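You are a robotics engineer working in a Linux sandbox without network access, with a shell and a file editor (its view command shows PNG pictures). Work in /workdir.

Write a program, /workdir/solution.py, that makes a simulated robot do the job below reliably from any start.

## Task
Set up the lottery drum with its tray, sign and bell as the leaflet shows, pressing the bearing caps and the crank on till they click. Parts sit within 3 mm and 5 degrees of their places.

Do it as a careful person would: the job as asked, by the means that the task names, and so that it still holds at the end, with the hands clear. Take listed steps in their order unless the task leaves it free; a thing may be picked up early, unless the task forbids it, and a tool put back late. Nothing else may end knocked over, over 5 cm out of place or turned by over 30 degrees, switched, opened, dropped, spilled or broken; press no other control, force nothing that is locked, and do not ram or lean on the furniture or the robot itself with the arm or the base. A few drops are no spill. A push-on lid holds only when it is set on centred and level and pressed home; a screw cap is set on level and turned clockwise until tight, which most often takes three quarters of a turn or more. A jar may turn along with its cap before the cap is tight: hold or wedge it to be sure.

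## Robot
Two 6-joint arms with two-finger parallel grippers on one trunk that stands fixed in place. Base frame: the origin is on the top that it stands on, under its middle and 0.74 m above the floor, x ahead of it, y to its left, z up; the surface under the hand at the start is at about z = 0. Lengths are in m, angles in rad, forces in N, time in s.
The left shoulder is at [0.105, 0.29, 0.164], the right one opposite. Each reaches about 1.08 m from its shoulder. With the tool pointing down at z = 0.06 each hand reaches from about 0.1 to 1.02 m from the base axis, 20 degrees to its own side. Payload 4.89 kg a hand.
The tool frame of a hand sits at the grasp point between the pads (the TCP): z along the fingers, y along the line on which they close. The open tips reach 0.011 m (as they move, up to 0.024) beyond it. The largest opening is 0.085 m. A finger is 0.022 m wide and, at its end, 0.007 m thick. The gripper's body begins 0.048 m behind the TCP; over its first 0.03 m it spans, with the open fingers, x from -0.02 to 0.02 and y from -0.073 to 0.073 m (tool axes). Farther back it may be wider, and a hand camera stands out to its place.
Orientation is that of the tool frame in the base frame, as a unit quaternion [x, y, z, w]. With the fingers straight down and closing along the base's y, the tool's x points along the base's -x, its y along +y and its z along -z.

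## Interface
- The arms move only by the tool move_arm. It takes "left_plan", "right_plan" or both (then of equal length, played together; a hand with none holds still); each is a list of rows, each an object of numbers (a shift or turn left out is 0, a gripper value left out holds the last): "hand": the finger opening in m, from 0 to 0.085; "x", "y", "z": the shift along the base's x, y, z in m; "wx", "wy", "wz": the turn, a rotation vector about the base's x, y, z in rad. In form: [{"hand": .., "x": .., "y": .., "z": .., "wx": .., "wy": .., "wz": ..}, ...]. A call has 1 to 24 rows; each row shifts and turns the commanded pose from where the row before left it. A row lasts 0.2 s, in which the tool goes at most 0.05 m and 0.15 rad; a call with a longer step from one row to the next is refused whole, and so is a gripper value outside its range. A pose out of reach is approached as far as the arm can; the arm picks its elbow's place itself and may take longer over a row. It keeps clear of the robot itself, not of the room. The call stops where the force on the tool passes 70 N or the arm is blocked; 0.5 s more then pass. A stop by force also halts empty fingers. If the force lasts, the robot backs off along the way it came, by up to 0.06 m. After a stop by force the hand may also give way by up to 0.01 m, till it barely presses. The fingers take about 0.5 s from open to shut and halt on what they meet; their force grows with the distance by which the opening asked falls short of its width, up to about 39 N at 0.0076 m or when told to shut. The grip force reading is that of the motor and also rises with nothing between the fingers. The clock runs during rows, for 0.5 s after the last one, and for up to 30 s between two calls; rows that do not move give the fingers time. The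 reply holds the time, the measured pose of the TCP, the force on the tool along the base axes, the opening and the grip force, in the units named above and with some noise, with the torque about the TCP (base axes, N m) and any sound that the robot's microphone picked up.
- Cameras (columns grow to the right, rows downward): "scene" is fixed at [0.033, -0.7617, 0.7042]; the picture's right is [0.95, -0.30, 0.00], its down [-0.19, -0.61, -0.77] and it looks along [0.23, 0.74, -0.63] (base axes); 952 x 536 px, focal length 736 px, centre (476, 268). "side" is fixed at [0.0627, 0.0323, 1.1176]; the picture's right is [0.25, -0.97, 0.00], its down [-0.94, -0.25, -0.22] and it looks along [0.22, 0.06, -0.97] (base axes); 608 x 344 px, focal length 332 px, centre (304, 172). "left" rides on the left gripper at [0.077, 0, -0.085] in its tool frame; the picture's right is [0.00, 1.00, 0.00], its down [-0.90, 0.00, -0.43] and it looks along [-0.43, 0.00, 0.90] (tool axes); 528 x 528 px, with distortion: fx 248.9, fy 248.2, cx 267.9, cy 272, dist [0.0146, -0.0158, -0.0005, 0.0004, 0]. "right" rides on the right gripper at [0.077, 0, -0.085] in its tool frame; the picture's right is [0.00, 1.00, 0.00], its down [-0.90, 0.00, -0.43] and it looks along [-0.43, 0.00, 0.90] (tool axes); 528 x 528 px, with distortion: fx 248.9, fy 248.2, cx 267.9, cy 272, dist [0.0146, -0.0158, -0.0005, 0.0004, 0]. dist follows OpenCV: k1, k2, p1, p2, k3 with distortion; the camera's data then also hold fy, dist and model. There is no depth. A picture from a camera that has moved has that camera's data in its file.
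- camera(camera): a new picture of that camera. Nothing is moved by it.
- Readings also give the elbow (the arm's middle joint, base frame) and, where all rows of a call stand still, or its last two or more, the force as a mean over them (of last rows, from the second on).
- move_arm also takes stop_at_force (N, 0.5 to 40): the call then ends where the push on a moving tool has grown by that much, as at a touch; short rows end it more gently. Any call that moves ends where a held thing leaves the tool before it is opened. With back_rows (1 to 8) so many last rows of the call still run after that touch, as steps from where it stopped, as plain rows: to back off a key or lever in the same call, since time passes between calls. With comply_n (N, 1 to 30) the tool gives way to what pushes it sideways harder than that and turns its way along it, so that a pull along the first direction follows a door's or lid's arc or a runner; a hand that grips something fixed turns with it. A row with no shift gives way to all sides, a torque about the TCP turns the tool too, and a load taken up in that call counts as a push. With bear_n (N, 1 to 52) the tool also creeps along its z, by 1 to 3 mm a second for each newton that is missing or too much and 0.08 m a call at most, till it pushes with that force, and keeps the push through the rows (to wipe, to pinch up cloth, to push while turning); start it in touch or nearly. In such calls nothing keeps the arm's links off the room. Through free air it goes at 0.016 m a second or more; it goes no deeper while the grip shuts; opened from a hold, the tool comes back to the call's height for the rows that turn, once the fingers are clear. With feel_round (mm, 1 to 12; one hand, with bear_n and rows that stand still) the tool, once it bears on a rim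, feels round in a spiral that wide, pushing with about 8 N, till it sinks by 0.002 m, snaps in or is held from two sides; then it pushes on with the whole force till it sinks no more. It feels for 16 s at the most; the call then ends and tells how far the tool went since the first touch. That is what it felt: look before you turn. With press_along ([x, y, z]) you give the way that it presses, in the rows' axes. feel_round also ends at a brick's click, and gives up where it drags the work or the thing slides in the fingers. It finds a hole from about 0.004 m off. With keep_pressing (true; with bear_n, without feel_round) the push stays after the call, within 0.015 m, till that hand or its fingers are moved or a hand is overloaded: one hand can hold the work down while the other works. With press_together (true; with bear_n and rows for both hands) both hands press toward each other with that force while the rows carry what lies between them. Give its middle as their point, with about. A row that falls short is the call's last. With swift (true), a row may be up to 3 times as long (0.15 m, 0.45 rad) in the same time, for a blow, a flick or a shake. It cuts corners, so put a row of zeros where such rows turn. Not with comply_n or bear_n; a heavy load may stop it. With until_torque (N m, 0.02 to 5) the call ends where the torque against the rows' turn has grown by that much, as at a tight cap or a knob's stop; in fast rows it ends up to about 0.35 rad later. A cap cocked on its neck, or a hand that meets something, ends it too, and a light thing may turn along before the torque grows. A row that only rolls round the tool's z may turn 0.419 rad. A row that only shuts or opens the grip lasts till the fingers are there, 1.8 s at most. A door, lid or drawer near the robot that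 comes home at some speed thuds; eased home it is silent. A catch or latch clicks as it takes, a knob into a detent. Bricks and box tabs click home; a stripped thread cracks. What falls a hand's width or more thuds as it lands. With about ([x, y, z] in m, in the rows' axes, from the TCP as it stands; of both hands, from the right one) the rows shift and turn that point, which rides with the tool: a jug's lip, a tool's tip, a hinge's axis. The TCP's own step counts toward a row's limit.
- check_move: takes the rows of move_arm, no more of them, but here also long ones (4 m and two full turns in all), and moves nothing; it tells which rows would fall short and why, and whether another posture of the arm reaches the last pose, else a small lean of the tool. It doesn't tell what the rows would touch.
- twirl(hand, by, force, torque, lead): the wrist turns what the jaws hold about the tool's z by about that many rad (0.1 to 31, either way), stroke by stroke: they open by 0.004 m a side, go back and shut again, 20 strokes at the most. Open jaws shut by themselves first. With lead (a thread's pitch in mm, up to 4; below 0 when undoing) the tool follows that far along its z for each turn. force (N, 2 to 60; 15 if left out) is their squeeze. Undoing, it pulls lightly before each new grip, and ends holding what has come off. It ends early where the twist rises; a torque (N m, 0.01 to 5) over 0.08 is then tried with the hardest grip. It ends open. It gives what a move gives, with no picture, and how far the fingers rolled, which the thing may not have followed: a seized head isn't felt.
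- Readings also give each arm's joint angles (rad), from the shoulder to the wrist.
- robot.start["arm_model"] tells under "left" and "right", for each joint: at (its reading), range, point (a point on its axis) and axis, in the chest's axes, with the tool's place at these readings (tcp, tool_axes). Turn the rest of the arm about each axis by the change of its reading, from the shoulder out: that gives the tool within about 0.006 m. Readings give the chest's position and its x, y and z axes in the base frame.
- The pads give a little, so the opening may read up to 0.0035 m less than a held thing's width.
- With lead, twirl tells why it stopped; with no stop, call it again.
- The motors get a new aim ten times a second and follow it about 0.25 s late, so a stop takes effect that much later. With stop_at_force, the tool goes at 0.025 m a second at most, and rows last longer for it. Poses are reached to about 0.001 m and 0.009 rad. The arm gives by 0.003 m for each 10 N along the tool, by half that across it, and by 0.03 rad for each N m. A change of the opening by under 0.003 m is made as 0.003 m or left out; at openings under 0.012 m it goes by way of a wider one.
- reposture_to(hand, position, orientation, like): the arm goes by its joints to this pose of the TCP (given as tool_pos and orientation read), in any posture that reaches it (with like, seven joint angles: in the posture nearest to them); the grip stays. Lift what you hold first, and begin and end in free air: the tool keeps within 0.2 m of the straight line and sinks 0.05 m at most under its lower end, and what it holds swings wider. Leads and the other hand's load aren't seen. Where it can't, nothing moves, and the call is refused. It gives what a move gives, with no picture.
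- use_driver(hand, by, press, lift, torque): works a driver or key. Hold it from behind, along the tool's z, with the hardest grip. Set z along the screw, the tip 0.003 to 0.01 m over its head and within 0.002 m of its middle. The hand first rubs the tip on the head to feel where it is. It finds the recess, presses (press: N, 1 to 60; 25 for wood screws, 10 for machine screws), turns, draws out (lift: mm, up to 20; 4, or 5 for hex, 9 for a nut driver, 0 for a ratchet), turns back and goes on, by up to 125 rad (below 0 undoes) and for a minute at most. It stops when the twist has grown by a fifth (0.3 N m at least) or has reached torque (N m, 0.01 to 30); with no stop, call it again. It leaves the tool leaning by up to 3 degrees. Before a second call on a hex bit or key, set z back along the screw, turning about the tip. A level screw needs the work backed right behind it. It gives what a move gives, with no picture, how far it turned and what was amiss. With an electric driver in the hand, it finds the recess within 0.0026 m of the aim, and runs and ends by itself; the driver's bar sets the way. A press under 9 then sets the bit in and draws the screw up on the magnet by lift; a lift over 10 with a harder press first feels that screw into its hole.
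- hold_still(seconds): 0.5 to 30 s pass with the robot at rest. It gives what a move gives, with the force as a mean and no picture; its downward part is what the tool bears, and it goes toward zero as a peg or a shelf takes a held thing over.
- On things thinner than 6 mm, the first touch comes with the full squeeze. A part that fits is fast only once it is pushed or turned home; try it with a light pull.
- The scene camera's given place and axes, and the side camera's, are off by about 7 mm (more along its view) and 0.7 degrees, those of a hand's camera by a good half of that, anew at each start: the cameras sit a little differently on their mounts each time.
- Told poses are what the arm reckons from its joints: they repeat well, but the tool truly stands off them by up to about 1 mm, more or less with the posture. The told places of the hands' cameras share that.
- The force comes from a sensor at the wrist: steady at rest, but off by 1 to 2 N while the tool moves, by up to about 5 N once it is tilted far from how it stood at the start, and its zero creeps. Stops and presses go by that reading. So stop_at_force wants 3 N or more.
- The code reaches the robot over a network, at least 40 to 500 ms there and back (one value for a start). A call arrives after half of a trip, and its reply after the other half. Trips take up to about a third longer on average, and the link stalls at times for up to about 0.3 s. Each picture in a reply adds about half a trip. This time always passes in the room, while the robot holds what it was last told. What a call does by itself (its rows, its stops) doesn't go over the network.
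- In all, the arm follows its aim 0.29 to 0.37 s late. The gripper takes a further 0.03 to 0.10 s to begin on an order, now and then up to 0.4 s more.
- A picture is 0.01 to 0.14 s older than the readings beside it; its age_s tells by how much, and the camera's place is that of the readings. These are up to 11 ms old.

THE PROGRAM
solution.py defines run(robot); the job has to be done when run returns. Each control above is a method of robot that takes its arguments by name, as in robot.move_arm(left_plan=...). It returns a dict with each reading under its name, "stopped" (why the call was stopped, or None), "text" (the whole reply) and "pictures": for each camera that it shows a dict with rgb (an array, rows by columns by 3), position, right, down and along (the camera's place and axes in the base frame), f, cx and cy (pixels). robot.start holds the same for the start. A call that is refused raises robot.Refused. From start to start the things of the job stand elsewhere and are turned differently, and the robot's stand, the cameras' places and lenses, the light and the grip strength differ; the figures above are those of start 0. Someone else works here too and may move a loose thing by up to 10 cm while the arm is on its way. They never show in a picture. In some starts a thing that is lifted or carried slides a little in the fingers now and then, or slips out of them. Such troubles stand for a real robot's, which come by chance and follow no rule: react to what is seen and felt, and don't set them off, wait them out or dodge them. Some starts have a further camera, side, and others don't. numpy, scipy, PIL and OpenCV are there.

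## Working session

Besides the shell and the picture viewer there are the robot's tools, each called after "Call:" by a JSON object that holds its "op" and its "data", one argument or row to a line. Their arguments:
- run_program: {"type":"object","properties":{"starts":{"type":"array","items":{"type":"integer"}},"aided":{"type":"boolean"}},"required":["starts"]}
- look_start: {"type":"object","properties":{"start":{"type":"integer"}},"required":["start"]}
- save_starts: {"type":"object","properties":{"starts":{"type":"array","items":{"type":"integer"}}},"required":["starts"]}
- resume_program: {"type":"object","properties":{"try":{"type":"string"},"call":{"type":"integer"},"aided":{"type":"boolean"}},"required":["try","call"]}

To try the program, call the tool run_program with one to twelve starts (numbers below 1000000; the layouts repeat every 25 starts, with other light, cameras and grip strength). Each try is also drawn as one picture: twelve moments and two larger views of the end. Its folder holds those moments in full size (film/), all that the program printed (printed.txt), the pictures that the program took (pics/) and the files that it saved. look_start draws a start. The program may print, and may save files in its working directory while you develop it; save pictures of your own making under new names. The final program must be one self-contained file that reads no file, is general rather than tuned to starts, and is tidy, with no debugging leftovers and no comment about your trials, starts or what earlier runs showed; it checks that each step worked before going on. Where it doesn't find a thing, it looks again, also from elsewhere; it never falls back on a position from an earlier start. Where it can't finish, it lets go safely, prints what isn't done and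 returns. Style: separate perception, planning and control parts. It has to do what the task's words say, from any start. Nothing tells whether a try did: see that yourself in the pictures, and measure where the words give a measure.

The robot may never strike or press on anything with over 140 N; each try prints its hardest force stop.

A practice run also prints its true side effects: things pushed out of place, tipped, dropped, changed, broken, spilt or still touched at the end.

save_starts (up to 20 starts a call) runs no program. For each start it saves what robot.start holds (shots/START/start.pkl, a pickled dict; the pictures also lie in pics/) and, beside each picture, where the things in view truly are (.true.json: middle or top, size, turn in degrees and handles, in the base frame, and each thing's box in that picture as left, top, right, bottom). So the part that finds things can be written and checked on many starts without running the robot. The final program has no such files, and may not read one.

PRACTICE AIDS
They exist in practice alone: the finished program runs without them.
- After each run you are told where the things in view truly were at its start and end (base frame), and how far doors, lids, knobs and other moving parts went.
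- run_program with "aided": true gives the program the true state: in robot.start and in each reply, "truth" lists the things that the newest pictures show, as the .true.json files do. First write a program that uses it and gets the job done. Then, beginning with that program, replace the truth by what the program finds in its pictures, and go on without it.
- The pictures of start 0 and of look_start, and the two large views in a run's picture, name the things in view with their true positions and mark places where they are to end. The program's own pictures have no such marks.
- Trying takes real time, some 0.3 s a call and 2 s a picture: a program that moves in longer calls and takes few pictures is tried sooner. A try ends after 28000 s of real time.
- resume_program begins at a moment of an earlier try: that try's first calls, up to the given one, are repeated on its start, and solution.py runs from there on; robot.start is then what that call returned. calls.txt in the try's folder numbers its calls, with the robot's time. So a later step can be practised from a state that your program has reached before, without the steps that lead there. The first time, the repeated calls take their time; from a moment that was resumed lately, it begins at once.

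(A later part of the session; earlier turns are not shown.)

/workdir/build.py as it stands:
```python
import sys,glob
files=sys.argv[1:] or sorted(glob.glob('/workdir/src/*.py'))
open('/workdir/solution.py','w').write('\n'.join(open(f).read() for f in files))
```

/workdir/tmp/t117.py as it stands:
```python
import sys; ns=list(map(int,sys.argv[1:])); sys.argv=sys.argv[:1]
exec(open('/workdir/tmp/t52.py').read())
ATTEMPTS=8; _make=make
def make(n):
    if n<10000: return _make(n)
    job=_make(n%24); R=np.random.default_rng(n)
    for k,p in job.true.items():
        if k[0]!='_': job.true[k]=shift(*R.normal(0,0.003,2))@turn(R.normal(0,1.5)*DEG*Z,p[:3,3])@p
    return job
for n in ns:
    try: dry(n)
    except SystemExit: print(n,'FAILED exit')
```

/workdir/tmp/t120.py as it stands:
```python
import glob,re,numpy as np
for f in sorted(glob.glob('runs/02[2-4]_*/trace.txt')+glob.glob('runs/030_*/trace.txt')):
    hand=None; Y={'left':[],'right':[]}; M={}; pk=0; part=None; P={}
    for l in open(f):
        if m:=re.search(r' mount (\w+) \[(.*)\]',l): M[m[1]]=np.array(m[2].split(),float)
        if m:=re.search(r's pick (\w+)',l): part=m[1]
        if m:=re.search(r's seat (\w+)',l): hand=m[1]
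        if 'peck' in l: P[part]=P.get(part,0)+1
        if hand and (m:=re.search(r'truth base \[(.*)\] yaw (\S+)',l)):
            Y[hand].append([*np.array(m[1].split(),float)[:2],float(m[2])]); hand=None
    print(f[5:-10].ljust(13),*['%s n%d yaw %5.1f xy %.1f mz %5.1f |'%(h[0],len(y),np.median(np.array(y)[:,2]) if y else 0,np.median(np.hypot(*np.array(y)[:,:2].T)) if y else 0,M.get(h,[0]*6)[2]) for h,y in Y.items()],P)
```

```bash
cd /workdir && sed -n 1,235p src/e_planning.py
```

```text
# =============================================================================
# Planning
# =============================================================================

FAR = 0.04            # clearances are not measured beyond this
TRAVEL_MARGIN = 0.02  # kept on the way from one place to another
WORK_MARGIN = 1.2 * MM
ARM_PADDING = 0.008
SHOULDER_ROOM = 0.09
TABLE_MIDDLE = 0.36 * X
JOINT_LEVERS = np.array([0.6, 0.6, 0.45, 0.3, 0.3, 0.1])


class Space:
    """What one arm has to stay clear of: table, walls, things, itself and, if its joints are given, the other arm."""

    def __init__(self, hand, walls=(), bodies=(), other_joints=None, other_opening=WIDEST, other_load=None,
                 pans=(-np.pi, np.pi), shunned=(), mishaps=()):
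        self.hand, self.pans, self.shunned, self.mishaps = hand, pans, shunned, mishaps
        self.planes = np.array([(0, 0, 1, 0)] + list(walls), float)
        tools, balls = forward(OTHER[hand], np.zeros(6) if other_joints is None else other_joints)
        counted = LINK_OF_BALL <= (1 if other_joints is None else len(LINKS))
        self.other_balls, self.other_radii = balls[0, counted], (BALL_RADII + BALL_MARGINS)[counted]
        bodies = list(bodies)
        if other_joints is not None:
            bodies.append((gripper(other_opening), tools[0]))
        if other_load is not None:
            bodies.append((other_load[0], tools[0] @ other_load[1]))
        self.bodies = [(shape, inverse(pose)) for shape, pose in bodies]

    def clearance(self, joints, opening, load=None, table=True):
        """The least room around arm, gripper and load, for each row of joint angles."""
        joints = np.atleast_2d(joints)
        tools, balls = forward(self.hand, joints)
        probes = gripper(opening).probes
        if load is not None:
            probes = np.vstack([probes, place(load[1], load[0].probes)])
        points = np.einsum("nij,mj->nmi", tools[:, :3, :3], probes) + tools[:, None, :3, 3]
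        middle = probes.mean(axis=0)
        middles, spread = tools[:, :3, :3] @ middle + tools[:, :3, 3], np.linalg.norm(probes - middle, axis=1).max()
        moving = np.flatnonzero(LINK_OF_BALL >= 3)[2:]
        links, radii = balls[:, moving], BALL_RADII[moving] + ARM_PADDING
        wide = radii + np.clip(BALL_MARGINS[moving] - ARM_PADDING / 2, 0, 0.02)

        room = np.where((joints[:, 0] > self.pans[0]) & (joints[:, 0] < self.pans[1]), FAR, -FAR)
        for posture in self.shunned:
            room[np.abs(joints - posture) @ JOINT_LEVERS < 0.05] = -FAR
        for plane in self.planes[0 if table else 1:]:
            room = np.min([room, (points @ plane[:3] + plane[3]).min(axis=1),
                           (links @ plane[:3] + plane[3] - radii).min(axis=1)], axis=0)
        for shape, into in self.bodies:
            rows = np.flatnonzero(shape.within(place(into, middles), spread + FAR))
            local = place(into, points[rows])
            near = shape.within(local, FAR)
            np.minimum.at(room, rows[near.nonzero()[0]], shape.distance(local[near]))
            local = place(into, links)
            near = shape.within(local, wide.max() + FAR)
            np.minimum.at(room, near.nonzero()[0], shape.distance(local[near]) - wide[near.nonzero()[1]])

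        own = np.isin(LINK_OF_BALL, (0, 1, 2, 3, 5))
        others = np.broadcast_to(self.other_balls, (len(tools),) + self.other_balls.shape)
        centres = np.concatenate([others, balls[:, own]], axis=1)
        sizes = np.r_[self.other_radii, (BALL_RADII + BALL_MARGINS)[own]]
        rows, picks = np.nonzero(np.linalg.norm(centres - middles[:, None], axis=2) < sizes + spread + FAR)
        np.minimum.at(room, rows,
                      np.linalg.norm(points[rows] - centres[rows, picks, None], axis=2).min(axis=1) - sizes[picks])
        apart = np.linalg.norm(links[:, :, None] - self.other_balls, axis=3) - radii[:, None] - self.other_radii
        wrist, trunk = LINK_OF_BALL >= 6, LINK_OF_BALL <= 3
        folded = (np.linalg.norm(balls[:, wrist, None] - balls[:, None, trunk], axis=3)
                  - BALL_RADII[wrist, None] - BALL_RADII[trunk])
        return np.min([room, apart.min(axis=(1, 2)), folded.min(axis=(1, 2))], axis=0)

    def room_along(self, poses, opening, load=None):
        """The least clearance over some poses of the tool; negative where one is out of reach."""
        path = reach_all(self.hand, poses)
        return -1.0 if path is None else self.clearance(path, opening, load).min()


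def free_pans(hand, pan, bodies):
    """How far an arm can pan each way from an angle before its low shoulder comes too near one of some things."""
    pans = pan + np.arange(-150, 151) * 0.02
    shoulders = forward(hand, pans[:, None] * np.eye(6)[0])[1][:, LINK_OF_BALL == 2][:, -1]
    points = np.vstack([place(pose, shape.probes) for shape, pose in bodies])
    points = points[np.linalg.norm(points - shoulders.mean(axis=0), axis=1) < UPPER_ARM_SIDE + 1.2 * SHOULDER_ROOM]
    room = np.linalg.norm(shoulders[:, None] - points, axis=2).min(axis=1, initial=1.0)
    barred = pans[room < min(SHOULDER_ROOM, room[150] - 0.5 * MM)]
    return barred[barred < pan].max(initial=-np.pi), barred[barred > pan].min(initial=np.pi)


def cramps(hand, pan, bodies):
    """Whether some things keep an arm from the pans that it needs for working all round the base."""
    low, high = free_pans(hand, pan, bodies)
    return low > 0.0 or high < 1.2


def between(start, end, step=0.01):
    """Evenly spaced poses on the straight way from one pose to another, both included."""
    way, spin = end[:3, 3] - start[:3, 3], rotation_between(start, end)
    count = max(1, int(np.ceil(max(np.linalg.norm(way), 0.15 * np.linalg.norm(spin)) / step - 1e-6)))
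    return [shift(*way * share) @ turn(spin * share, start[:3, 3]) @ start for share in np.linspace(0, 1, count + 1)]


def reach_all(hand, poses):
    """Joint angles for a run of poses, or None unless the arm can go through them without a flip."""
    path = [joints_for(hand, pose) for pose in poses]
    if any(joints is None for joints in path) or np.abs(np.diff(path, axis=0)).max(initial=0) > 1.0:
        return None


def sweep(start, end):
    return np.linspace(start, end, 2 + int(np.abs(end - start) @ JOINT_LEVERS / 0.025))


def _rise(space, joints, opening, load, lowest):
    """The free way up from a posture, if need be first back from under something: joints, heights and clearances."""
    pose, ways = forward(space.hand, joints)[0][0], []
    for back in (0, 4, 8):
        poses = [backed_off(pose, 0.01 * step) for step in range(back + 1)]
        poses += [shift(z=up) @ poses[-1] for up in np.arange(0.01, 0.46 - poses[-1][2, 3], 0.01)]
        path = [joints]
        for reached in (joints_for(space.hand, pose) for pose in poses[1:]):
            if reached is None or np.abs(reached - path[-1]).max() > 0.5:
                break
            path.append(reached)
        room = space.clearance(path, opening, load)
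        free = np.logical_and.accumulate(room >= min(room[0] - 1.5 * MM, 4 * MM))
        end = 1 + np.flatnonzero(free & (room >= min(room[free].max() - MM, TRAVEL_MARGIN)))[-1]
        ways.append((np.array(path[:end]), np.array(poses)[:end, 2, 3], room[:end]))
        if room[end - 1] >= TRAVEL_MARGIN or poses[end - 1][2, 3] >= lowest:
            break
    return max(ways, key=lambda way: way[2][-1])


def _detour(free_part, start, goal):
    """Grows a tree of free moves from each end until they meet.  Gives the corners of the way, or None."""
    random, trees = np.random.default_rng(0), ([[start]], [[goal]])
    for turn_number in range(240):
        target = start + random.uniform() * (goal - start) + random.normal(size=6) * (0.4, 0.3, 0.4, 0.4, 0.3, 0.9)
        target, ends = np.clip(target, JOINT_LOW + 0.15, JOINT_HIGH - 0.15), []
        for tree in trees[::1 if turn_number % 2 else -1]:
            branch = min(tree, key=lambda way: np.abs(way[-1] - target) @ JOINT_LEVERS)
            reached = free_part(branch[-1], target)
            tree.append(branch + [reached])
            ends.append(reached)
            target = reached
        if np.array_equal(*ends):
            way, corners = trees[0][-1] + trees[1][-1][-2::-1], [0]
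            while corners[-1] < len(way) - 1:
                corners.append(next(k for k in range(len(way) - 1, corners[-1], -1) if k == corners[-1] + 1
                                    or np.array_equal(free_part(way[corners[-1]], way[k]), way[k])))
            return [way[k] for k in corners]
    return None


def plan_route(space, start, goal, opening, load=None, lowest=0.0):
    """A free way in joint angles: up, across and down.  Gives the tool's poses and their clearances, or None."""
    if space.clearance(goal, opening, load) < -MM:
        return None
    rises = [_rise(space, joints, opening, load, lowest) for joints in (start, goal)]
    lowest = max(lowest, min(heights[0] for _, heights, _ in rises))
    for extra, search in ((0, False), (0.03, False), (0.07, False), (0.12, False), (0.2, False), (0.06, True)):
        tops = [min(np.searchsorted(heights, lowest + extra - 5 * MM), len(heights) - 1) for _, heights, _ in rises]
        up, down = (path[:top + 1] for (path, _, _), top in zip(rises, tops))
        floor = min(lowest, *(heights[top] for (_, heights, _), top in zip(rises, tops))) - 0.025
        margin = TRAVEL_MARGIN
        if search:
            margin = min(0.6 * margin, *(room[top] - 1.5 * MM for (_, _, room), top in zip(rises, tops)))

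        def free_part(a, b):
            way = sweep(a, b)
            free = (space.clearance(way, opening, load) >= margin) & (forward(space.hand, way)[0][:, 2, 3] >= floor)
            return b if free.all() else way[max(np.argmin(free) - 2, 0)]

        corners = [up[-1], down[-1]]
        if free_part(*corners) is not corners[1]:
            corners = _detour(free_part, *corners) if search else None
        if corners is not None:
            path = np.vstack([up[:-1]] + [sweep(a, b)[:-1] for a, b in zip(corners, corners[1:])] + [down[::-1]])
            return forward(space.hand, path)[0], space.clearance(path, opening, load)
    return None


@functools.lru_cache(maxsize=4)
def parks(space):
    """Free joint angles, high over the table, where an arm can wait."""
    pans = np.unique(np.clip((-1.2, -0.85, -0.45, 0.0, 0.45, 0.95, 1.35), space.pans[0] + 0.03, space.pans[1] - 0.03))
    options = np.array([(pan, lift, bend, lift + bend, np.pi / 2, 0.0)
                        for lift, bend in ((-0.25, 1.4), (0.0, 1.05), (0.0, 0.65)) for pan in pans])
    return options[space.clearance(options, WIDEST) > TRAVEL_MARGIN]


def plan_park(hand, options, work, opening, other_opening=WIDEST, load=None):
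    """Of the other arm's options, the first that leaves this hand's work most room; and that room."""
    best = None, -1.0
    for option in options:
        space = Space(hand, other_joints=option, other_opening=other_opening)
        room = space.clearance(work, opening, load, table=False).min()
        if room > best[1] + 3 * MM:
            best = option, room
        if room >= FAR:
            break
    return best


def room_left(spaces, hand, work, opening):
    """How much room the other arm can leave a hand in some postures."""
    return plan_park(hand, parks(spaces[OTHER[hand]]), work, opening)[1]


def rank_poses(space, poses, costs, now, opening, load=None, margin=0.6 * TRAVEL_MARGIN):
    """The free ones of some poses of the tool, each with its cost, which counts the way there and the lack of room."""
    options = [(joints, pose, cost) for pose, cost in zip(poses, costs)
               for joints in [joints_for(space.hand, pose)] if joints is not None]
    rooms = space.clearance([option[0] for option in options], opening, load) if options else []
    return [(cost + 0.15 * np.abs(joints - now).max() + 2 * (1 - room / FAR) + 0.3 * strain(joints), pose)
            for (joints, pose, cost), room in zip(options, rooms) if room > margin]


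def looks_at(point, height, bodies, earlier=(), side=None):
    """Poses of the tool at a height whose camera takes in a point, and their costs.

    Upright ones cost least; those cost more that have something in the way, that repeat an earlier eye's direction,
    or whose eye does not lie on a given side.
    """
    poses, costs = [], []
    tilts = np.array([(0, 0, 0), (0, 20, 0), (0, -20, 0), (25, 0, 0), (-25, 0, 0), (0, 40, 0), (0, -40, 0)]) * DEG
    for bearing, tilt, aside in itertools.product(np.arange(12) * 30 * DEG, tilts, (0.0, 0.07)):
        pose = shift(*point) @ turn(bearing * Z) @ turn(tilt) @ DOWN @ shift(x=-aside)
        pose = backed_off(pose, (pose[2, 3] - height) / pose[2, 2])
        eye = place(pose, CAMERA[:3, 3])
        alike = max([unit(eye - point) @ unit(other - point) for other in earlier], default=0.0)
        askew = 0.0 if side is None else 1 - unit(eye - point) @ side
        poses.append(pose)
```

```bash
cd /workdir && cat src/f_control.py
```

```text
# =============================================================================
# Control
# =============================================================================

ROW_KEYS = ("x", "y", "z", "wx", "wy", "wz")
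MOST_ROWS, LONGEST_ROW, WIDEST_TURN = 24, 0.045, 0.14
GIVE = 0.15 * MM  # for each newton across the tool; along it the arm gives twice as much


class Trouble(Exception):
    """A step has not gone as it should."""


class Misfit(Trouble):
    """A held part will not go into its place, so it may lie askew in the fingers."""


class Arms:
    """Moves the arms and keeps their readings and the poses that they were last told."""

    def __init__(self, robot):
        self.robot = robot
        self.reading = robot.start
        self.aim = {hand: self.pose(hand) for hand in HANDS}
        self.clicks = 0

    def pose(self, hand):
        rotation = Rotation.from_quat(self.reading[hand + "_orientation"]).as_matrix()
        return frame(rotation, self.reading[hand + "_tool_pos"])

    def joints(self, hand):
        exact = joints_for(hand, self.pose(hand))
        told = np.delete(self.reading[hand + "_joint angles"], 2)
        return exact if exact is not None and np.abs(exact - told).max() < 0.05 else told

    def force(self, hand):
        return np.array(self.reading[hand + "_wrist_force"])

    def opening(self, hand):
        return float(np.clip(self.reading[hand + "_width"], 0, WIDEST))

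    def picture(self, hand):
        return self.robot.camera(camera=hand)["pictures"][hand]

    def _rows(self, hand, poses):
        steps = [np.r_[b[:3, 3] - a[:3, 3], rotation_between(a, b)] for a, b in zip([self.aim[hand]] + poses, poses)]
        return [dict(zip(ROW_KEYS, map(float, step))) for step in steps]

    def short_of(self, hand, poses):
        """The first pose on a way that the robot says it would not get to, or None."""
        picked = [poses[k] for k in np.unique(np.linspace(0, len(poses) - 1, MOST_ROWS).astype(int))]
        try:
            answer = self.robot.check_move(**{hand + "_plan": self._rows(hand, picked)})
        except self.robot.Refused:
            return None
        row = re.search(r"row (\d+)", answer.get(hand + " hand would fall short", ""))
        return picked[int(row.group(1)) - 1] if row else None

    def play(self, plans, opening=None, **options):
        """Takes each hand through its list of poses, a row for each.  Tells why it stopped early, if it did."""
        rows = {hand: self._rows(hand, poses) for hand, poses in plans.items()}
        for hand in rows:
            if opening is not None:
                rows[hand][0]["hand"] = float(opening)
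        for start in range(0, max(map(len, rows.values())), MOST_ROWS):
            call = {hand + "_plan": rows[hand][start:start + MOST_ROWS] for hand in rows}
            try:
                self.reading = self.robot.move_arm(**call, **options)
            except self.robot.Refused as refusal:
                self.aim.update({hand: self.pose(hand) for hand in plans})
                raise Trouble(f"a move was refused ({refusal})") from None
            self.clicks += bool(re.search("snap|click", str(self.reading.get("heard"))))
            if self.reading["stopped"]:
                self.aim.update({hand: self.pose(hand) for hand in plans})
                if "left the tool" in self.reading["stopped"]:
                    raise Trouble("the hand lost its hold")
                return self.reading["stopped"]
        self.aim.update({hand: poses[-1] for hand, poses in plans.items()})
        return None

    def follow(self, hand, poses, rooms, opening=None):
        """Goes along a planned way, the slower the less room there is."""
        picked, last = [], self.aim[hand]
        for index, pose in enumerate(poses):
            if index + 1 < len(poses):
                distance, angle = gap(last, poses[index + 1])
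                share = np.clip(rooms[max(0, index - 2):index + 5].min() / FAR, 0.3, 1.0)
                if distance < share * LONGEST_ROW and angle < share * WIDEST_TURN:
                    continue
            picked += rows_to(last, pose, LONGEST_ROW)
            last = pose
        self._arrive(hand, self.play({hand: picked}, opening))

    def straight(self, hand, target, step=0.02, opening=None):
        """Goes straight to a pose through free air."""
        self._arrive(hand, self.play({hand: rows_to(self.aim[hand], target, step)}, opening))

    def _arrive(self, hand, stopped):
        distance, angle = gap(self.aim[hand], self.pose(hand))
        if distance > 1.5 * MM or angle > 0.7 * DEG:
            self.aim[hand] = self.pose(hand)
        if stopped or distance > 6 * MM or angle > 3 * DEG:
            raise Trouble(f"the {hand} hand did not get there ({stopped or 'it fell short'})")

    def feel(self, hand, target, force, step=0.004):
        """Goes straight toward a pose until it is pushed back with a force.  Tells whether it was."""
        return bool(self.play({hand: rows_to(self.aim[hand], target, step)}, stop_at_force=force))

    def set_fingers(self, hand, opening):
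        self.play({hand: [self.aim[hand]] * 2}, opening)

    def rest(self, hand):
        self.play({hand: [self.aim[hand]] * 2})

    def settle(self, hand, target, point=(0, 0, 0)):
        """Nudges the hand until a point that it carries reads where a pose of the tool would have it."""
        for _ in range(3):
            pose = self.pose(hand)
            miss = np.linalg.norm(place(target, point) - place(pose, point))
            if miss < 0.3 * MM and gap(target, pose)[1] < 0.3 * DEG:
                return
            if self.play({hand: [target @ inverse(pose) @ self.aim[hand]] * 2}):
                raise Trouble(f"the {hand} hand was stopped")

    def nudge(self, ways, rows=1):
        """Shifts hands from wherever the robot is holding them, also against a push."""
        self.play({hand: [shift(*way * (row + 1) / rows) @ self.aim[hand] for row in range(rows)]
                   for hand, way in ways.items()})
        self.aim.update({hand: self.pose(hand) for hand in ways})

    def bear(self, hand, way, force):
        """Pushes along a way with a force."""
        self.play({hand: [self.aim[hand]] * 5}, bear_n=float(force), press_along=list(map(float, way)))
        self.aim[hand] = self.pose(hand)

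    def creep(self, hand, step, zero, stand):
        """Shifts a hand by a step and gives way to what pushes it sideways, while the other hand keeps to its stand."""
        way, push = unit(step), self.force(hand) - zero
        lag = stand[:3, 3] - self.pose(OTHER[hand])[:3, 3]
        self.nudge({hand: step + GIVE * (push - way * (push @ way)), OTHER[hand]: way * (lag @ way)})

    def unload(self, zeros):
        """Lets hands give way until their forces read about as they did in free air."""
        for _ in range(4):
            pushes = {hand: self.force(hand) - zero for hand, zero in zeros.items()}
            if max(map(np.linalg.norm, pushes.values())) < 3:
                return
            alongs = {hand: self.pose(hand)[:3, 2] for hand in zeros}
            self.nudge({hand: GIVE * (push + alongs[hand] * (push @ alongs[hand])) for hand, push in pushes.items()}, 2)


def rows_to(start, end, step):
    distance, angle = gap(start, end)
    count = max(1, int(np.ceil(max(distance / step, angle / min(WIDEST_TURN, 5 * step)))))
    way, spin = end[:3, 3] - start[:3, 3], rotation_between(start, end)
    return [shift(*way * share) @ turn(spin * share, start[:3, 3]) @ start for share in np.arange(1, count + 1) / count]


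# A held part: its pose in the tool's frame now and when it was gripped, and where it is meant to go.
Load = namedtuple("Load", "shape pose gripped name grasp target")
CRUISE = 0.21  # hands and loads travel above all parts


class Pilot:
    """Takes the hands and their loads from place to place on planned ways, and takes their pictures."""

    def __init__(self, arms, scene):
        self.arms, self.scene = arms, scene
        self.loads = dict.fromkeys(HANDS)
        self.mounts = {hand: np.eye(4) for hand in HANDS}
        self.shunned = {hand: [] for hand in HANDS}  # postures that the robot has refused
        self.mishaps = {hand: [] for hand in HANDS}  # poses of the tool at which work has gone wrong
        self.early_pans = {}  # how far each arm may pan until it is known where the tall things stand
        self.leeway = 0.0

    def obstacles(self, *left_out):
        leaflet = self.scene.poses.get("leaflet")
        fixed = [] if leaflet is None else [(NEXT_PLACE, leaflet @ shift(y=-self.leeway)), (NEXT_STAND, leaflet)]
        return self.scene.bodies(*left_out) + fixed + [(MAST, SAME)]

    def space(self, hand, *left_out, alone=False, beside=None):
        """A hand's space without some things, with the other arm as it stands, in another posture, or away."""
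        arms, other = self.arms, OTHER[hand]
        posture = arms.joints(other) if beside is None else beside
        arm = (None, WIDEST, None) if alone else (posture, arms.opening(other), self.loads[other])
        pans = free_pans(hand, arms.joints(hand)[0], self.obstacles())
        pans = np.clip(pans, *self.early_pans.get(hand, pans))
        return Space(hand, self.scene.walls, self.obstacles(*left_out), *arm, pans,
                     self.shunned[hand], self.mishaps[hand])

    def spaces(self, *left_out):
        return {hand: self.space(hand, *left_out, alone=True) for hand in HANDS}

    def view(self, camera, picture=None):
        bodies = [(MAST, SAME)] + [(gripper(self.arms.opening(hand)), self.arms.pose(hand)) for hand in HANDS]
        balls = np.vstack([forward(hand, self.arms.joints(hand))[1][0] for hand in HANDS]), np.tile(BALL_RADII, 2)
        tool, mount = (self.arms.pose(camera), self.mounts[camera]) if camera in HANDS else (None, SAME)
        return View(picture or self.arms.picture(camera), tool, mount, bodies, balls, self.carried())

    def carried(self):
        return [(load.shape, self.arms.pose(hand) @ load.pose) for hand, load in self.loads.items() if load]

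    def cruise(self, hand):
        """The height of the tool at which what hangs under it passes over everything."""
        load = self.loads[hand]
        if "leaflet" not in self.scene.poses:
            return 0.42
        return CRUISE + (place(load.pose, load.shape.corners)[:, 2].max() if load else 0.02)

    def route(self, hand, joints, opening, beside=None):
        space = self.space(hand, beside=beside)
        return plan_route(space, self.arms.joints(hand), joints, opening, self.loads[hand], self.cruise(hand))

    def go_over(self, hand, goal, opening=None):
        """Takes a hand to a pose or to joint angles; where these are low, only as far as the top of the way down."""
        joints = goal if np.ndim(goal) == 1 else joints_for(hand, goal)
        width = max(self.arms.opening(hand), opening or 0)
        if opening is not None and self.space(hand).clearance(self.arms.joints(hand), width) > TRAVEL_MARGIN:
            width = opening
        for _ in range(4 if joints is not None else 0):
            route = self.route(hand, joints, width)
            if route is None:
                break
            poses, rooms = route
            barred = self.arms.short_of(hand, poses)
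            if barred is None:
                aside = np.linalg.norm(poses[:, :2, 3] - poses[-1, :2, 3], axis=1) > 0.1 * MM
                heights = poses[:, 2, 3]
                sinking = np.append(np.diff(heights) < 0, True) & ~aside & (heights < self.cruise(hand) + 5 * MM)
                top = min(np.flatnonzero(~sinking).max(initial=-1) + 2, len(poses))
                roomy = np.argmax(rooms[:top] > 8 * MM) if width > self.arms.opening(hand) + MM else 0
                if roomy:
                    self.arms.follow(hand, poses[:roomy + 1], rooms[:roomy + 1])
                return self.arms.follow(hand, poses[roomy:top], rooms[roomy:top], opening)
            self.shun(hand, barred)
        raise Trouble(f"there is no free way for the {hand} hand")

    def come_down(self, hand, goal):
        """Lowers a hand to a pose under it, ready to stop at a touch."""
        if gap(self.arms.aim[hand], goal)[0] < MM:
            return
        start = self.arms.aim[hand]
        if self.space(hand).room_along(between(start, goal), self.arms.opening(hand), self.loads[hand]) < -MM:
            raise Trouble(f"the way down is not free for the {hand} hand")
        if self.arms.feel(hand, goal, 8, 0.005):
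            self.arms.straight(hand, start, 0.01)
            raise Trouble(f"the {hand} hand was stopped on its way down")

    def go(self, hand, goal, opening=None):
        self.go_over(hand, goal, opening)
        if np.ndim(goal) == 2:
            self.come_down(hand, goal)

    def shun(self, hand, pose):
        joints = joints_for(hand, pose)
        if joints is not None:
            self.shunned[hand].append(joints)

    def park(self, hand, work=()):
        """Takes an arm to where it leaves the other room, also for going to some postures.  Tells whether it did."""
        arms, other, now = self.arms, OTHER[hand], self.arms.joints(hand)
        options, work = parks(self.space(hand)), np.vstack([arms.joints(other), *work])
        options = sorted(options, key=lambda option: np.abs(option - now) @ JOINT_LEVERS + max(option[0] - 0.45, 0))
        options = [now] * bool(arms.pose(hand)[2, 3] > 0.4) + options
        for postures in [np.vstack([work, sweep(work[0], work[-1])])] + [work] * 3:
            posture, room = plan_park(other, options, postures, WIDEST)
            if room < (-0.01 if postures is work else TRAVEL_MARGIN):
                continue
            options = [option for option in options if option is not posture]
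            if self.route(other, work[-1], 0.0, posture) is not None:
                with contextlib.suppress(Trouble):
                    if posture is not now:
                        self.go(hand, posture)
                    return room > 4 * MM
        return False

    def make_way(self, hand, *tools):
        """Parks the other arm so that this hand can get to some poses; this one goes first if it is in the way."""
        other, space = OTHER[hand], self.space(hand, alone=True)
        work = sorted(work_of(hand, *tools), key=lambda joints: space.clearance(joints, 0.0, self.loads[hand])[0])
        if not self.park(other, work) and work:
            wanted, _ = plan_park(hand, parks(self.space(other, alone=True)), work, WIDEST)
            self.park(hand, [] if wanted is None else [wanted])
            self.park(other, work)

    @contextlib.contextmanager
    def working_at(self, hand, tool, *others):
        """Makes way for work at a pose.  If that goes wrong, keeps the pose in mind, and any of the other hand."""
        try:
            yield self.make_way(hand, tool)
        except Trouble:
            self.mishaps[hand].append(tool)
            self.mishaps[OTHER[hand]] += others
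            raise

    def go_to_best(self, hands, poses, costs, opening=None, margin=0.6 * TRAVEL_MARGIN):
        """Takes one of some hands to the best of some poses that it can get to.  Gives that hand and pose."""
        spaces, widths = self.spaces(), {hand: max(self.arms.opening(hand), opening or 0) for hand in hands}
        options = [(cost + 0.3 * (self.arms.pose(hand)[2, 3] > 0.4), hand, pose) for hand in hands for cost, pose in
                   rank_poses(spaces[hand], poses, costs, self.arms.joints(hand), widths[hand],
                              self.loads[hand], margin)]
        free = ((hand, pose) for _, hand, pose in sorted(options, key=first)
                if room_left(spaces, hand, work_of(hand, pose), widths[hand]) > margin)
        for hand, pose in itertools.islice(free, 4):
            with contextlib.suppress(Trouble):
                self.make_way(hand, pose)
                self.go(hand, pose, opening)
                return hand, pose
        raise Trouble("no hand can get there")
```

```bash
cd /workdir && cat tmp/t119.py; timeout 280 python -u tmp/t119.py 557 2>&1 | cut -c1-220 | tail -70
```

```text
import sys; n=int(sys.argv[1]); sys.argv=sys.argv[:1]
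exec(open('/workdir/tmp/t117.py').read().replace('for n in ns:','for _ in []:'))
ATTEMPTS=1
_park=Pilot.park; _pp=plan_park; _pr2=plan_route; ON=[0]
def park(s,hand,work=()):
    on=JOB.done('cap 2'); ON[0]=on
    if on: print('park',hand,'from',s.arms.joints(hand),'other at',s.arms.joints(OTHER[hand]),'to',work[-1] if len(work) else None,'options',len(parks(s.space(hand))))
    r=_park(s,hand,work); ON[0]=0
    if on: print('  ->',r,s.arms.joints(hand))
    return r
Pilot.park=park
def plan_park(hand,options,work,*a):
    r=_pp(hand,options,work,*a)
    if ON[0]: print('   plan_park',len(work),r)
    return r
def plan_route(space,a,b,w,load=None,lowest=0):
    r=_pr2(space,a,b,w,load,lowest)
    if ON[0]:
        print('   route',space.hand,r is not None)
        if r is None:
            for q in(a,b):
                p,h,room=_rise(space,q,w,load,lowest); print('     ',q,why(space,q,w,load),'rise to %.2f'%h[-1],why(space,p[-1],w,load))
            print('      sweep',why(space,sweep(a,p[-1]),w,load))
    return r
dry(n)
NO ROUTE left ['cap 1:l/37/15-15°/1.5'] pans [-3.14  3.14] w 0.057 load None ['pick', '_approach', 'go_over', 'route', 'plan_route']
    [ 1.35 -0.    0.65  0.65  1.57 -0.  ] [0.   0.06 0.66] {} rise to 0.66 {}
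    [-0.98  0.11  2.19  2.22  1.32  1.3 ] [0.46 0.66 0.09] {'gripper15': -8} rise to 0.09 {'gripper15': -8}
    other [1.04 0.41 1.37 1.78 1.57 1.  ] [0.27 0.21 0.23]
cap 1: there is no free way for the left hand.
STOPPED gave up on the cap 1
557 FAILED sim 203 cpu 66 post 1:l/12/0-0°/0.3 post 2:l/12/0-0°/0.1 tray:r/50/0-0°/1.3 drum:r/54/0-0°/0.4 np np np np np np np np cap 1:l/37/15-15°/1.5
```

```bash
cd /workdir && sed "s/JOB.done('cap 2')/JOB.done('drum')/" tmp/t119.py > tmp/t120.py; timeout 280 python -u tmp/t120.py 557 2>&1 | cut -c1-220 | head -90; sed -n 1,60p tmp/dry.py | grep -n "def why" -A16
```

```text
park right from [1.04 0.41 1.37 1.78 1.57 1.  ] other at [ 1.35 -0.    0.65  0.65  1.57 -0.  ] to [-0.98  0.11  2.19  2.22  1.32  1.3 ] options 18
   plan_park 122 (array([ 0.  , -0.25,  1.4 ,  1.15,  1.57,  0.  ]), np.float64(0.04))
   route left False
      [ 1.35 -0.    0.65  0.65  1.57 -0.  ] {} rise to 0.66 {}
      [-0.98  0.11  2.19  2.22  1.32  1.3 ] {} rise to 0.46 {'drum11': 25}
      sweep {'drum11': 10}
   plan_park 7 (array([ 0.45, -0.25,  1.4 ,  1.15,  1.57,  0.  ]), np.float64(0.04))
   route left False
      [ 1.35 -0.    0.65  0.65  1.57 -0.  ] {} rise to 0.66 {}
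      [-0.98  0.11  2.19  2.22  1.32  1.3 ] {} rise to 0.46 {'drum11': 25}
      sweep {'drum11': 10}
   plan_park 7 (array([0.45, 0.  , 1.05, 1.05, 1.57, 0.  ]), np.float64(0.04))
   route left False
      [ 1.35 -0.    0.65  0.65  1.57 -0.  ] {} rise to 0.66 {}
      [-0.98  0.11  2.19  2.22  1.32  1.3 ] {} rise to 0.46 {'drum11': 25}
      sweep {'drum11': 10}
   plan_park 7 (array([ 0.95, -0.25,  1.4 ,  1.15,  1.57,  0.  ]), np.float64(0.04))
   route left False
      [ 1.35 -0.    0.65  0.65  1.57 -0.  ] {} rise to 0.66 {}
      [-0.98  0.11  2.19  2.22  1.32  1.3 ] {} rise to 0.46 {'drum11': 25}
      sweep {'drum11': 10, 'gripper15': 12, 'otherarm': -14}
  -> False [1.04 0.41 1.37 1.78 1.57 1.  ]
park left from [ 1.35 -0.    0.65  0.65  1.57 -0.  ] other at [1.04 0.41 1.37 1.78 1.57 1.  ] to [-1.2  -0.25  1.4   1.15  1.57  0.  ] options 8
   plan_park 85 (array([ 1.35, -0.  ,  0.65,  0.65,  1.57, -0.  ]), np.float64(0.04))
   route right True
  -> True [ 1.35 -0.    0.65  0.65  1.57 -0.  ]
park right from [1.04 0.41 1.37 1.78 1.57 1.  ] other at [ 1.35 -0.    0.65  0.65  1.57 -0.  ] to [-0.98  0.11  2.19  2.22  1.32  1.3 ] options 18
   plan_park 122 (array([ 0.  , -0.25,  1.4 ,  1.15,  1.57,  0.  ]), np.float64(0.04))
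   route left False
      [ 1.35 -0.    0.65  0.65  1.57 -0.  ] {} rise to 0.66 {}
      [-0.98  0.11  2.19  2.22  1.32  1.3 ] {} rise to 0.46 {'drum11': 25}
      sweep {'drum11': 10}
   plan_park 7 (array([ 0.45, -0.25,  1.4 ,  1.15,  1.57,  0.  ]), np.float64(0.04))
   route left False
      [ 1.35 -0.    0.65  0.65  1.57 -0.  ] {} rise to 0.66 {}
      [-0.98  0.11  2.19  2.22  1.32  1.3 ] {} rise to 0.46 {'drum11': 25}
      sweep {'drum11': 10}
   plan_park 7 (array([0.45, 0.  , 1.05, 1.05, 1.57, 0.  ]), np.float64(0.04))
   route left False
      [ 1.35 -0.    0.65  0.65  1.57 -0.  ] {} rise to 0.66 {}
      [-0.98  0.11  2.19  2.22  1.32  1.3 ] {} rise to 0.46 {'drum11': 25}
      sweep {'drum11': 10}
   plan_park 7 (array([ 0.95, -0.25,  1.4 ,  1.15,  1.57,  0.  ]), np.float64(0.04))
   route left False
      [ 1.35 -0.    0.65  0.65  1.57 -0.  ] {} rise to 0.66 {}
      [-0.98  0.11  2.19  2.22  1.32  1.3 ] {} rise to 0.46 {'drum11': 25}
      sweep {'drum11': 10, 'gripper15': 12, 'otherarm': -14}
  -> False [1.04 0.41 1.37 1.78 1.57 1.  ]
NO ROUTE left ['cap 1:l/37/15-15°/1.5'] pans [-3.14  3.14] w 0.057 load None ['pick', '_approach', 'go_over', 'route', 'plan_route']
    [ 1.35 -0.    0.65  0.65  1.57 -0.  ] [0.   0.06 0.66] {} rise to 0.66 {}
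    [-0.98  0.11  2.19  2.22  1.32  1.3 ] [0.46 0.66 0.09] {'gripper15': -8} rise to 0.09 {'gripper15': -8}
    other [1.04 0.41 1.37 1.78 1.57 1.  ] [0.27 0.21 0.23]
cap 1: there is no free way for the left hand.
STOPPED gave up on the cap 1
park right from [1.04 0.41 1.37 1.78 1.57 1.  ] other at [ 1.35 -0.    0.65  0.65  1.57 -0.  ] to None options 18
   plan_park 3 (array([ 0.45, -0.25,  1.4 ,  1.15,  1.57,  0.  ]), np.float64(0.04))
   route left True
   route right True
  -> True [ 0.45 -0.25  1.4   1.15  1.57 -0.  ]
park left from [ 1.35 -0.    0.65  0.65  1.57 -0.  ] other at [ 0.45 -0.25  1.4   1.15  1.57 -0.  ] to None options 17
   plan_park 3 (array([ 1.35, -0.  ,  0.65,  0.65,  1.57, -0.  ]), np.float64(0.04))
   route right True
  -> True [ 1.35 -0.    0.65  0.65  1.57 -0.  ]
park right from [ 0.45 -0.25  1.4   1.15  1.57 -0.  ] other at [ 1.35 -0.    0.65  0.65  1.57 -0.  ] to None options 18
   plan_park 3 (array([ 0.45, -0.25,  1.4 ,  1.15,  1.57, -0.  ]), np.float64(0.04))
   route left True
  -> True [ 0.45 -0.25  1.4   1.15  1.57 -0.  ]
park left from [ 1.35 -0.    0.65  0.65  1.57 -0.  ] other at [ 0.45 -0.25  1.4   1.15  1.57 -0.  ] to None options 17
   plan_park 3 (array([ 1.35, -0.  ,  0.65,  0.65,  1.57, -0.  ]), np.float64(0.04))
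   route right True
  -> True [ 1.35 -0.    0.65  0.65  1.57 -0.  ]
557 FAILED sim 203 cpu 69 post 1:l/12/0-0°/0.3 post 2:l/12/0-0°/0.1 tray:r/50/0-0°/1.3 drum:r/54/0-0°/0.4 np np np np np np np np cap 1:l/37/15-15°/1.5
```

```bash
cd /workdir && grep -n "def why" -A18 tmp/dry.py; grep -n "def make" -A50 tmp/dry.py | head -100
```

```text
101:def why(space,joints,opening,load=None):
102-    import copy
103-    names={id(k.shape):n for n,k in KINDS.items()}|{id(MAST):'mast',id(NEXT_PLACE):'next'}
104-    def part(**k):
105-        s=copy.copy(space); s.bodies=[]; s.planes=np.array([(0,0,1,9.)]); s.pans=(-9,9); s.shunned=[]; s.other_balls=space.other_balls[:1]; s.other_radii=space.other_radii[:1]
106-        vars(s).update(k); return s.clearance(joints,opening,load).min()
107-    own=part(); out={'self':own}
108-    for i,p in enumerate(space.planes): out['plane%d'%i]=part(planes=p[None])
109-    for i,b in enumerate(space.bodies): out[names.get(id(b[0]),'gripper')+str(i)]=part(bodies=[b])
110-    out['pans']=part(pans=space.pans); out['otherarm']=part(other_balls=space.other_balls,other_radii=space.other_radii)
111-    return {k:round(v*1000) for k,v in out.items() if v<0.03 and (k=='self' or v<own)}
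112-def upto(n,name,job=None):
113-    """Scene with the steps before name done."""
114-    global JOB,LOGS
115-    JOB=job or make(n); LOGS=[]; sc=JOB.scene; sc.add('leaflet',JOB.true['leaflet']); sc.walls=walls_around(None,None)
116-    for k in 'base rack drum bell tray crank'.split()+['cap 1','cap 2']: JOB.lookout._enter(k,JOB.true[k])
117-    for k in STEPS:
118-        if k==name: break
119-        sc.add(k,sc.seat(k),'drum' if k=='crank' else 'base')
32:def make(n,things=None):
33-    if n>=100: return synth(n)
34-    m=Dry(n); job=Job(m); m.job=job; P={}
35-    D=pickle.load(open(f'/workdir/runs/006_start{n+25}/data.pkl','rb')) if n<12 else m.start; T=[(NAMES[t['name']],)+true_pose(t) for t in D['truth'] if t['name'] in NAMES]
36-    if n==13: P['leaflet']=[pickle.load(open(sorted(glob.glob('/workdir/runs/030_start13/0*.pkl'))[0],'rb'))['scene']['poses']['leaflet']]
37-    for k,sh,p in T: P.setdefault(k,[]).append(p)
38-    P={k:v[0] for k,v in P.items() if k not in('cap','post','sign')}|{'cap 1':P['cap'][0],'cap 2':P['cap'][1],'_sign':P['sign'][0]}
39-    if (inverse(P['rack'])@P['_sign'])[1,3]<0: P['rack']=P['rack']@HALF_TURN
40-    job.true=P; job.n=n; return job
41-class V:
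42-    def __init__(s,T): s.mount=None; s.tool=T; s.eye=place(T,CAMERA[:3,3])
43-_pv=Pilot.view; _gs=golden_spots
44-Pilot.view=lambda s,hand,picture=None: V(s.arms.pose(hand)) if picture is None else _pv(s,hand,picture)
45-golden_spots=lambda views,area:_gs([v for v in views if isinstance(v,View)],area)
46-search_leaflet=lambda views:(1,JOB.true['leaflet'])
47-_wa=walls_around
48-walls_around=lambda leaflet,views:pickle.load(open("/workdir/tmp/walls.pkl","rb"))[JOB.n] if JOB.n<12 else _wa(JOB.true['leaflet'],[_pv(JOB.pilot,'left',JOB.arms.robot.start['pictures']['left'])])
49-WALL=0.55
50-fit=lambda shape,pose,*a,**k:pose
51-slid_in_hand=lambda shape,g,views:g
52-between_pads=lambda *a:1
53-likeness=lambda *a,**k:(1,1)
54-def _find(s,name,views=None,sure=0):
55-    if name in s.scene.poses:
56-        pt=place(s.scene.poses[name],kind_of(name).shape.centre); s.look_at(pt*(1,1,0)+0.02*Z,0.28,s.scene.group(name)); return s._enter(name,JOB.true.get('lost '+name,s.scene.poses[name]))
57-    s._enter(name,JOB.true[name])
58-Lookout.find=_find; Lookout.review=lambda s,v:None; Lookout.measure=lambda s,n,v:None; Lookout.shows=lambda s,n,v:1
59-def _roll(s,span): s.views_of('drum',2); return s.scene.roll_of('drum')
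60-Lookout.drum_roll=_roll
61-def _pk(s,hand,rel,out): s._line_up(hand,rel,0); return 0
62-Fitter._peck=_pk
63-def _po(s,hand,rel,stand): s._line_up(hand,rel,0); return True
64-Fitter._push_on=_po
65-_feel=Arms.feel
66-def feel(s,hand,target,force,step=0.004):
67-    _feel(s,hand,target,force,step); f=sys._getframe(1).f_code.co_name
68-    if f=='set_down' and step<0.002: _feel(s,hand,shift(z=0.012)@target,force); return True
69-    if f=='shove' and step<0.002 and not sys._getframe(1).f_locals['shove'].pushing: _feel(s,hand,shift(z=0.005)@target,force); return True
70-    if f=='press_cap': _feel(s,hand,shift(z=0.006)@target,force); return True
71-    return False
72-Arms.feel=feel
73-_pick=Fitter.pick
74-def pick(s,name,carry):
75-    s.arms.robot.grip=(carry.hand,carry.grasp.width); LOGS.append('%s:%s/%.0f/%.0f-%.0f°/%.1f'%(name,carry.hand[0],carry.grasp.width*1e3,slant(s.scene.poses[name]@carry.grasp.tool)/DEG,slant(carry.target@carry.grasp.tool)/DEG,carry.cost)); _pick(s,name,carry)
76-Fitter.pick=pick
77-_dr=Fitter.shove
78-def dr(s,name,d):
79-    _dr(s,name,d); LOGS.append(('push%s' if d.pushing else 'drag%s')%(d.way[:2]*100).round().astype(int)); sc=s.scene; k=kind_of(name); P=sc.poses[name]
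80-    pts=place(P,k.shape.probes)
81-    if name!='drum' and room_among(pts,sc.bodies(name)).min()>0.004:
82-        o=[(P[2,:3]@(r@t)[2,:3],r@t) for r in k.rests for t in k.twins]; r=max(o,key=first)[1]; c=place(P,k.shape.centre)
```

```bash
cd /workdir && python build.py && python tmp/lint.py; cp solution.py solution_v4.py; cp -r src src_bak17; md5sum solution.py; wc -l solution.py; awk 'length>120' solution.py | wc -l; python -c "import solution"; cat src/i_job.py
```

```text
lines 2856 long []
unused globals set()
unused methods set()
unused attrs set()
unused local anyhow {'hand', 'target', 'tool'}
unused local goes_on {'hand', 'tool'}
[]
8ae1251a55ec86bb63e07861ee5a6a07  solution.py
2856 solution.py
0

# =============================================================================
# The job
# =============================================================================

ATTEMPTS = 8
CRANK_ROLLS = np.array([81, -81, 99, -99, 63, -63, 117, -117]) * DEG  # turns at which the drum lies still on its posts


class Job:
    """Goes through the leaflet's steps in order, and tries a step anew when it has gone wrong."""

    def __init__(self, robot):
        self.arms, self.scene = Arms(robot), Scene()
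        self.pilot = Pilot(self.arms, self.scene)
        self.lookout = Lookout(self.pilot)
        self.fitter = Fitter(self.lookout)
        self.clicked, self.shoves = set(), []

    def seated(self, name):
        return self.scene.holders.get(name) in ("base", "drum") and name not in self.scene.doubtful

    def done(self, name):
        return self.seated(name) and (name in self.clicked or not name.startswith("cap"))

    def holder(self, name):
        return next((hand for hand, load in self.pilot.loads.items() if load and load.name == name), None)

    def bodies(self, name):
        return self.pilot.obstacles(name) + [(ARM_FEET, SAME)]

    def stops(self, name):
        area = self.lookout.kit_area()._replace(reach=(0.2, 0.36))
        return free_stops(kind_of(name), grid_of(area, 0.02).reshape(-1, 3), self.bodies(name))

    def pick(self, name, carry):
        with self.pilot.working_at(carry.hand, self.scene.poses[name] @ carry.grasp.tool):
            self.fitter.pick(name, carry)

    def put(self, skill, hand, target):
        with self.pilot.working_at(hand, target @ inverse(self.pilot.loads[hand].pose)):
            skill(hand, target)

    def put_aside(self, hand):
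        load = self.pilot.loads[hand]
        for stops in self.stops(load.name):
            stop = plan_put(self.pilot.space(hand, alone=True), load, stops)
            if stop is not None:
                return self.put(self.fitter.set_down, hand, stop)
        raise Trouble(f"there is no place to set the {load.name} down")

    def relay(self, name, fitting, targets, leads_on):
        """Takes a part to a free place from which it can go on to a target.  Tells whether a hand could."""
        relay = plan_relay(self.pilot.spaces(name), kind_of(name), fitting, self.scene.poses[name], targets,
                           self.stops(name), leads_on)
        if relay:
            self.pick(name, relay)
            self.put(self.fitter.set_down, relay.hand, relay.target)
        return bool(relay)

    def move_away(self, name):
        kind = kind_of(name)
        return self.relay(name, grasps_of(kind.shape, kind.grips), list(self.scene.seat(name) @ kind.twins), anyhow)

    def free_arms(self):
        """Sets the bell elsewhere if it stands where a shoulder has to swing for the work."""
        pose = self.scene.poses.get("bell")
        if pose is not None and any(cramps(hand, self.arms.joints(hand)[0], [(BELL, pose)]) for hand in HANDS):
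            self.move_away("bell")

    def hindering(self, name):
        """The parts, not yet fitted, that keep the fingers from a part."""
        kind, poses = kind_of(name), self.scene.poses
        grasps = grasps_of(kind.shape, [*kind.grips, *kind.spares])

        def choice(*left_out):
            return len(usable(self.pilot.spaces(*left_out), kind.shape, grasps, [poses[name]], anyhow, STEEPEST))

        return [other for other in STEPS if other in poses and not self.seated(other)
                and 0 < gap(poses[name], poses[other])[0] < 0.2 and choice(name, other) > choice(name)]

    def free_part(self, name):
        """Slides a part that no hand can grip into the open; if it stays put, takes a neighbour away instead.

        Tells whether there was anything to try.
        """
        shape, pose = kind_of(name).shape, self.scene.poses[name]
        earlier = [shove for start, shove in self.shoves if np.linalg.norm(start - place(pose, shape.centre)) < 0.02]
        shove = plan_shove(self.pilot.spaces(name), shape, pose, self.bodies(name), earlier)
        if (not shove or len(earlier) > 1) and any(map(self.move_away, self.hindering(name))):
            return True
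        if shove:
            self.shoves.append((place(pose, shape.centre), shove))
            with self.pilot.working_at(shove.hand, shove.tool):
                self.fitter.shove(name, shove)
        return bool(shove)

    def lay_ready(self, name, targets, leads_on):
        """Gives a carry of a part to one of the targets.  Where there is none, the part is first moved elsewhere."""
        scene, kind = self.scene, kind_of(name)
        fitting = grasps_of(kind.shape, kind.grips)
        for _ in range(5):
            spaces = self.pilot.spaces(name)
            if carry := plan_carry(spaces, kind.shape, fitting, scene.poses[name], targets, leads_on):
                return carry
            if not (fitting := usable(spaces, kind.shape, fitting, targets, leads_on)):
                scene.doubtful.add("base")
                raise Trouble("no hand has room at its place")
            if not self.relay(name, fitting, targets, leads_on) and (scene.holders[name] or not self.free_part(name)):
                break
            self.lookout.clear_doubts()
        scene.doubtful.add(name)
        self.pilot.leeway += 0.03
        raise Trouble("no hand can take it to its place")

    def fetch(self, name, targets, leads_on):
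        """Gets a part into a hand that can take it to one of the targets.  Gives that hand and target."""
        for _ in range(3):
            if not self.holder(name):
                self.pick(name, self.lay_ready(name, targets, leads_on))
            hand = self.holder(name)
            target = plan_put(self.pilot.space(hand, alone=True), self.pilot.loads[hand], targets, leads_on)
            if target is not None:
                return hand, target
            self.put_aside(hand)
            self.lookout.clear_doubts()
        raise Trouble("it does not lie right in the hand")

    def fit_part(self, name):
        clicks = self.arms.clicks
        if not self.seated(name):
            targets = [self.scene.seat(name) @ twin for twin in kind_of(name).twins]
            hand, target = self.fetch(name, targets, anyhow)
            self.put(self.fitter.seat, hand, target)
            if not name.startswith("cap"):
                self.lookout.confirm(name, [self.pilot.view(hand)])
        if name.startswith("cap"):
            if self.arms.clicks == clicks:
                self.fitter.press_cap(name)
            self.clicked.add(name)

    def fit_crank(self):
        """The crank goes on with its arm about level, so the drum is first turned to match."""
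        scene = self.scene

        def targets(rolls):
            return [scene.seat("crank") @ turn(roll * X) for roll in rolls]

        def backing(hand, target, tool):
            base, spaces = scene.poses["base"], self.pilot.spaces("crank")
            return plan_backing(spaces[hand], backings(spaces[OTHER[hand]], base), base, target, tool)

        def backed(*way):
            return backing(*way) is not None

        rolls = CRANK_ROLLS
        if not self.holder("crank"):
            carry = self.lay_ready("crank", targets(rolls), backed)
            roll = rotation_between(SAME, inverse(scene.seat("crank")) @ carry.target)[0]
            self.fitter.turn_drum(roll, 20 * DEG, 3.5 * DEG)
        if np.abs(rolls - scene.roll_of("drum")).min() < 10 * DEG:
            rolls = [scene.roll_of("drum")]
        hand, target = self.fetch("crank", targets(rolls), backed)
        tool = target @ inverse(self.pilot.loads[hand].pose)
        stand = backing(hand, target, tool)
        with self.pilot.working_at(OTHER[hand], stand, tool):
            self.fitter.press_crank(hand, target, stand)
        swing = -0.5 * scene.roll_of("crank")  # the crank's weight turns the drum part of the way back
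        scene.move("drum", scene.poses["drum"] @ turn(swing * X))

    def level_drum(self):
        """Turns the drum until its hatch is on top, as the leaflet shows it, and sees that the crank is on."""
        self.fitter.turn_drum(0.0, 50 * DEG, 2.5 * DEG)
        self.lookout.confirm("crank", [self.pilot.view(hand) for hand in HANDS])

    def inspect(self):
        """Looks whether the loose parts still sit in their places."""
        views = self.lookout.views_of("base", 2)
        self.lookout.measure("base", views)
        for name in ("tray", "sign", "bell"):
            if self.seated(name):
                self.lookout.confirm(name, views)
        self.fitter.turn_drum(0.0, 20 * DEG, 3.5 * DEG)

    def persist(self, title, action):
        """Tries an action until it works.  A part that will not go to its place is set down and gripped anew."""
        misfit = False
        for attempt in range(ATTEMPTS):
            try:
                self.fitter.note_drops()
                for hand, load in self.pilot.loads.items():
                    if load and (load.name != title or misfit or attempt % 3 == 2):
                        self.put_aside(hand)
                self.lookout.clear_doubts()
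                return action()
            except Trouble as trouble:
                print(f"{title}: {trouble}.")
                misfit = isinstance(trouble, Misfit)
        if not self.done(title):
            raise Trouble(f"gave up on the {title}")

    def do_step(self, name):
        source = "rack" if name in RACK_PLACES else name
        if source not in self.scene.poses and not self.holder(name):
            self.lookout.find(source)
        if name != "crank":
            self.fit_part(name)
        elif not self.seated(name):
            self.fit_crank()
        if name == "crank":
            self.level_drum()

    def assemble(self):
        self.lookout.survey()
        for _ in range(3):
            for name in STEPS:
                if not self.done(name):
                    self.persist("room for the arms", self.free_arms)
                    self.lookout.calibrate()
                    self.persist(name, functools.partial(self.do_step, name))
            self.persist("last look", self.inspect)
            if all(map(self.done, STEPS)):
                return

    def withdraw(self):
        """Sets down what is still held and takes both hands clear."""
        self.fitter.note_drops()
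        for hand in HANDS:
            with contextlib.suppress(Trouble):
                if self.pilot.loads[hand]:
                    self.put_aside(hand)
        for hand in 2 * sorted(HANDS, key=lambda hand: self.arms.pose(hand)[2, 3]):
            with contextlib.suppress(Trouble):
                self.pilot.park(hand)


def run(robot):
    job = Job(robot)
    try:
        job.assemble()
    except Trouble as trouble:
        print(f"Stopped: {trouble}.")
    job.withdraw()
    missing = [name for name in STEPS if not job.done(name)]
    print(f"Not done: {', '.join(missing)}." if missing else "The lottery drum is set up.")
```

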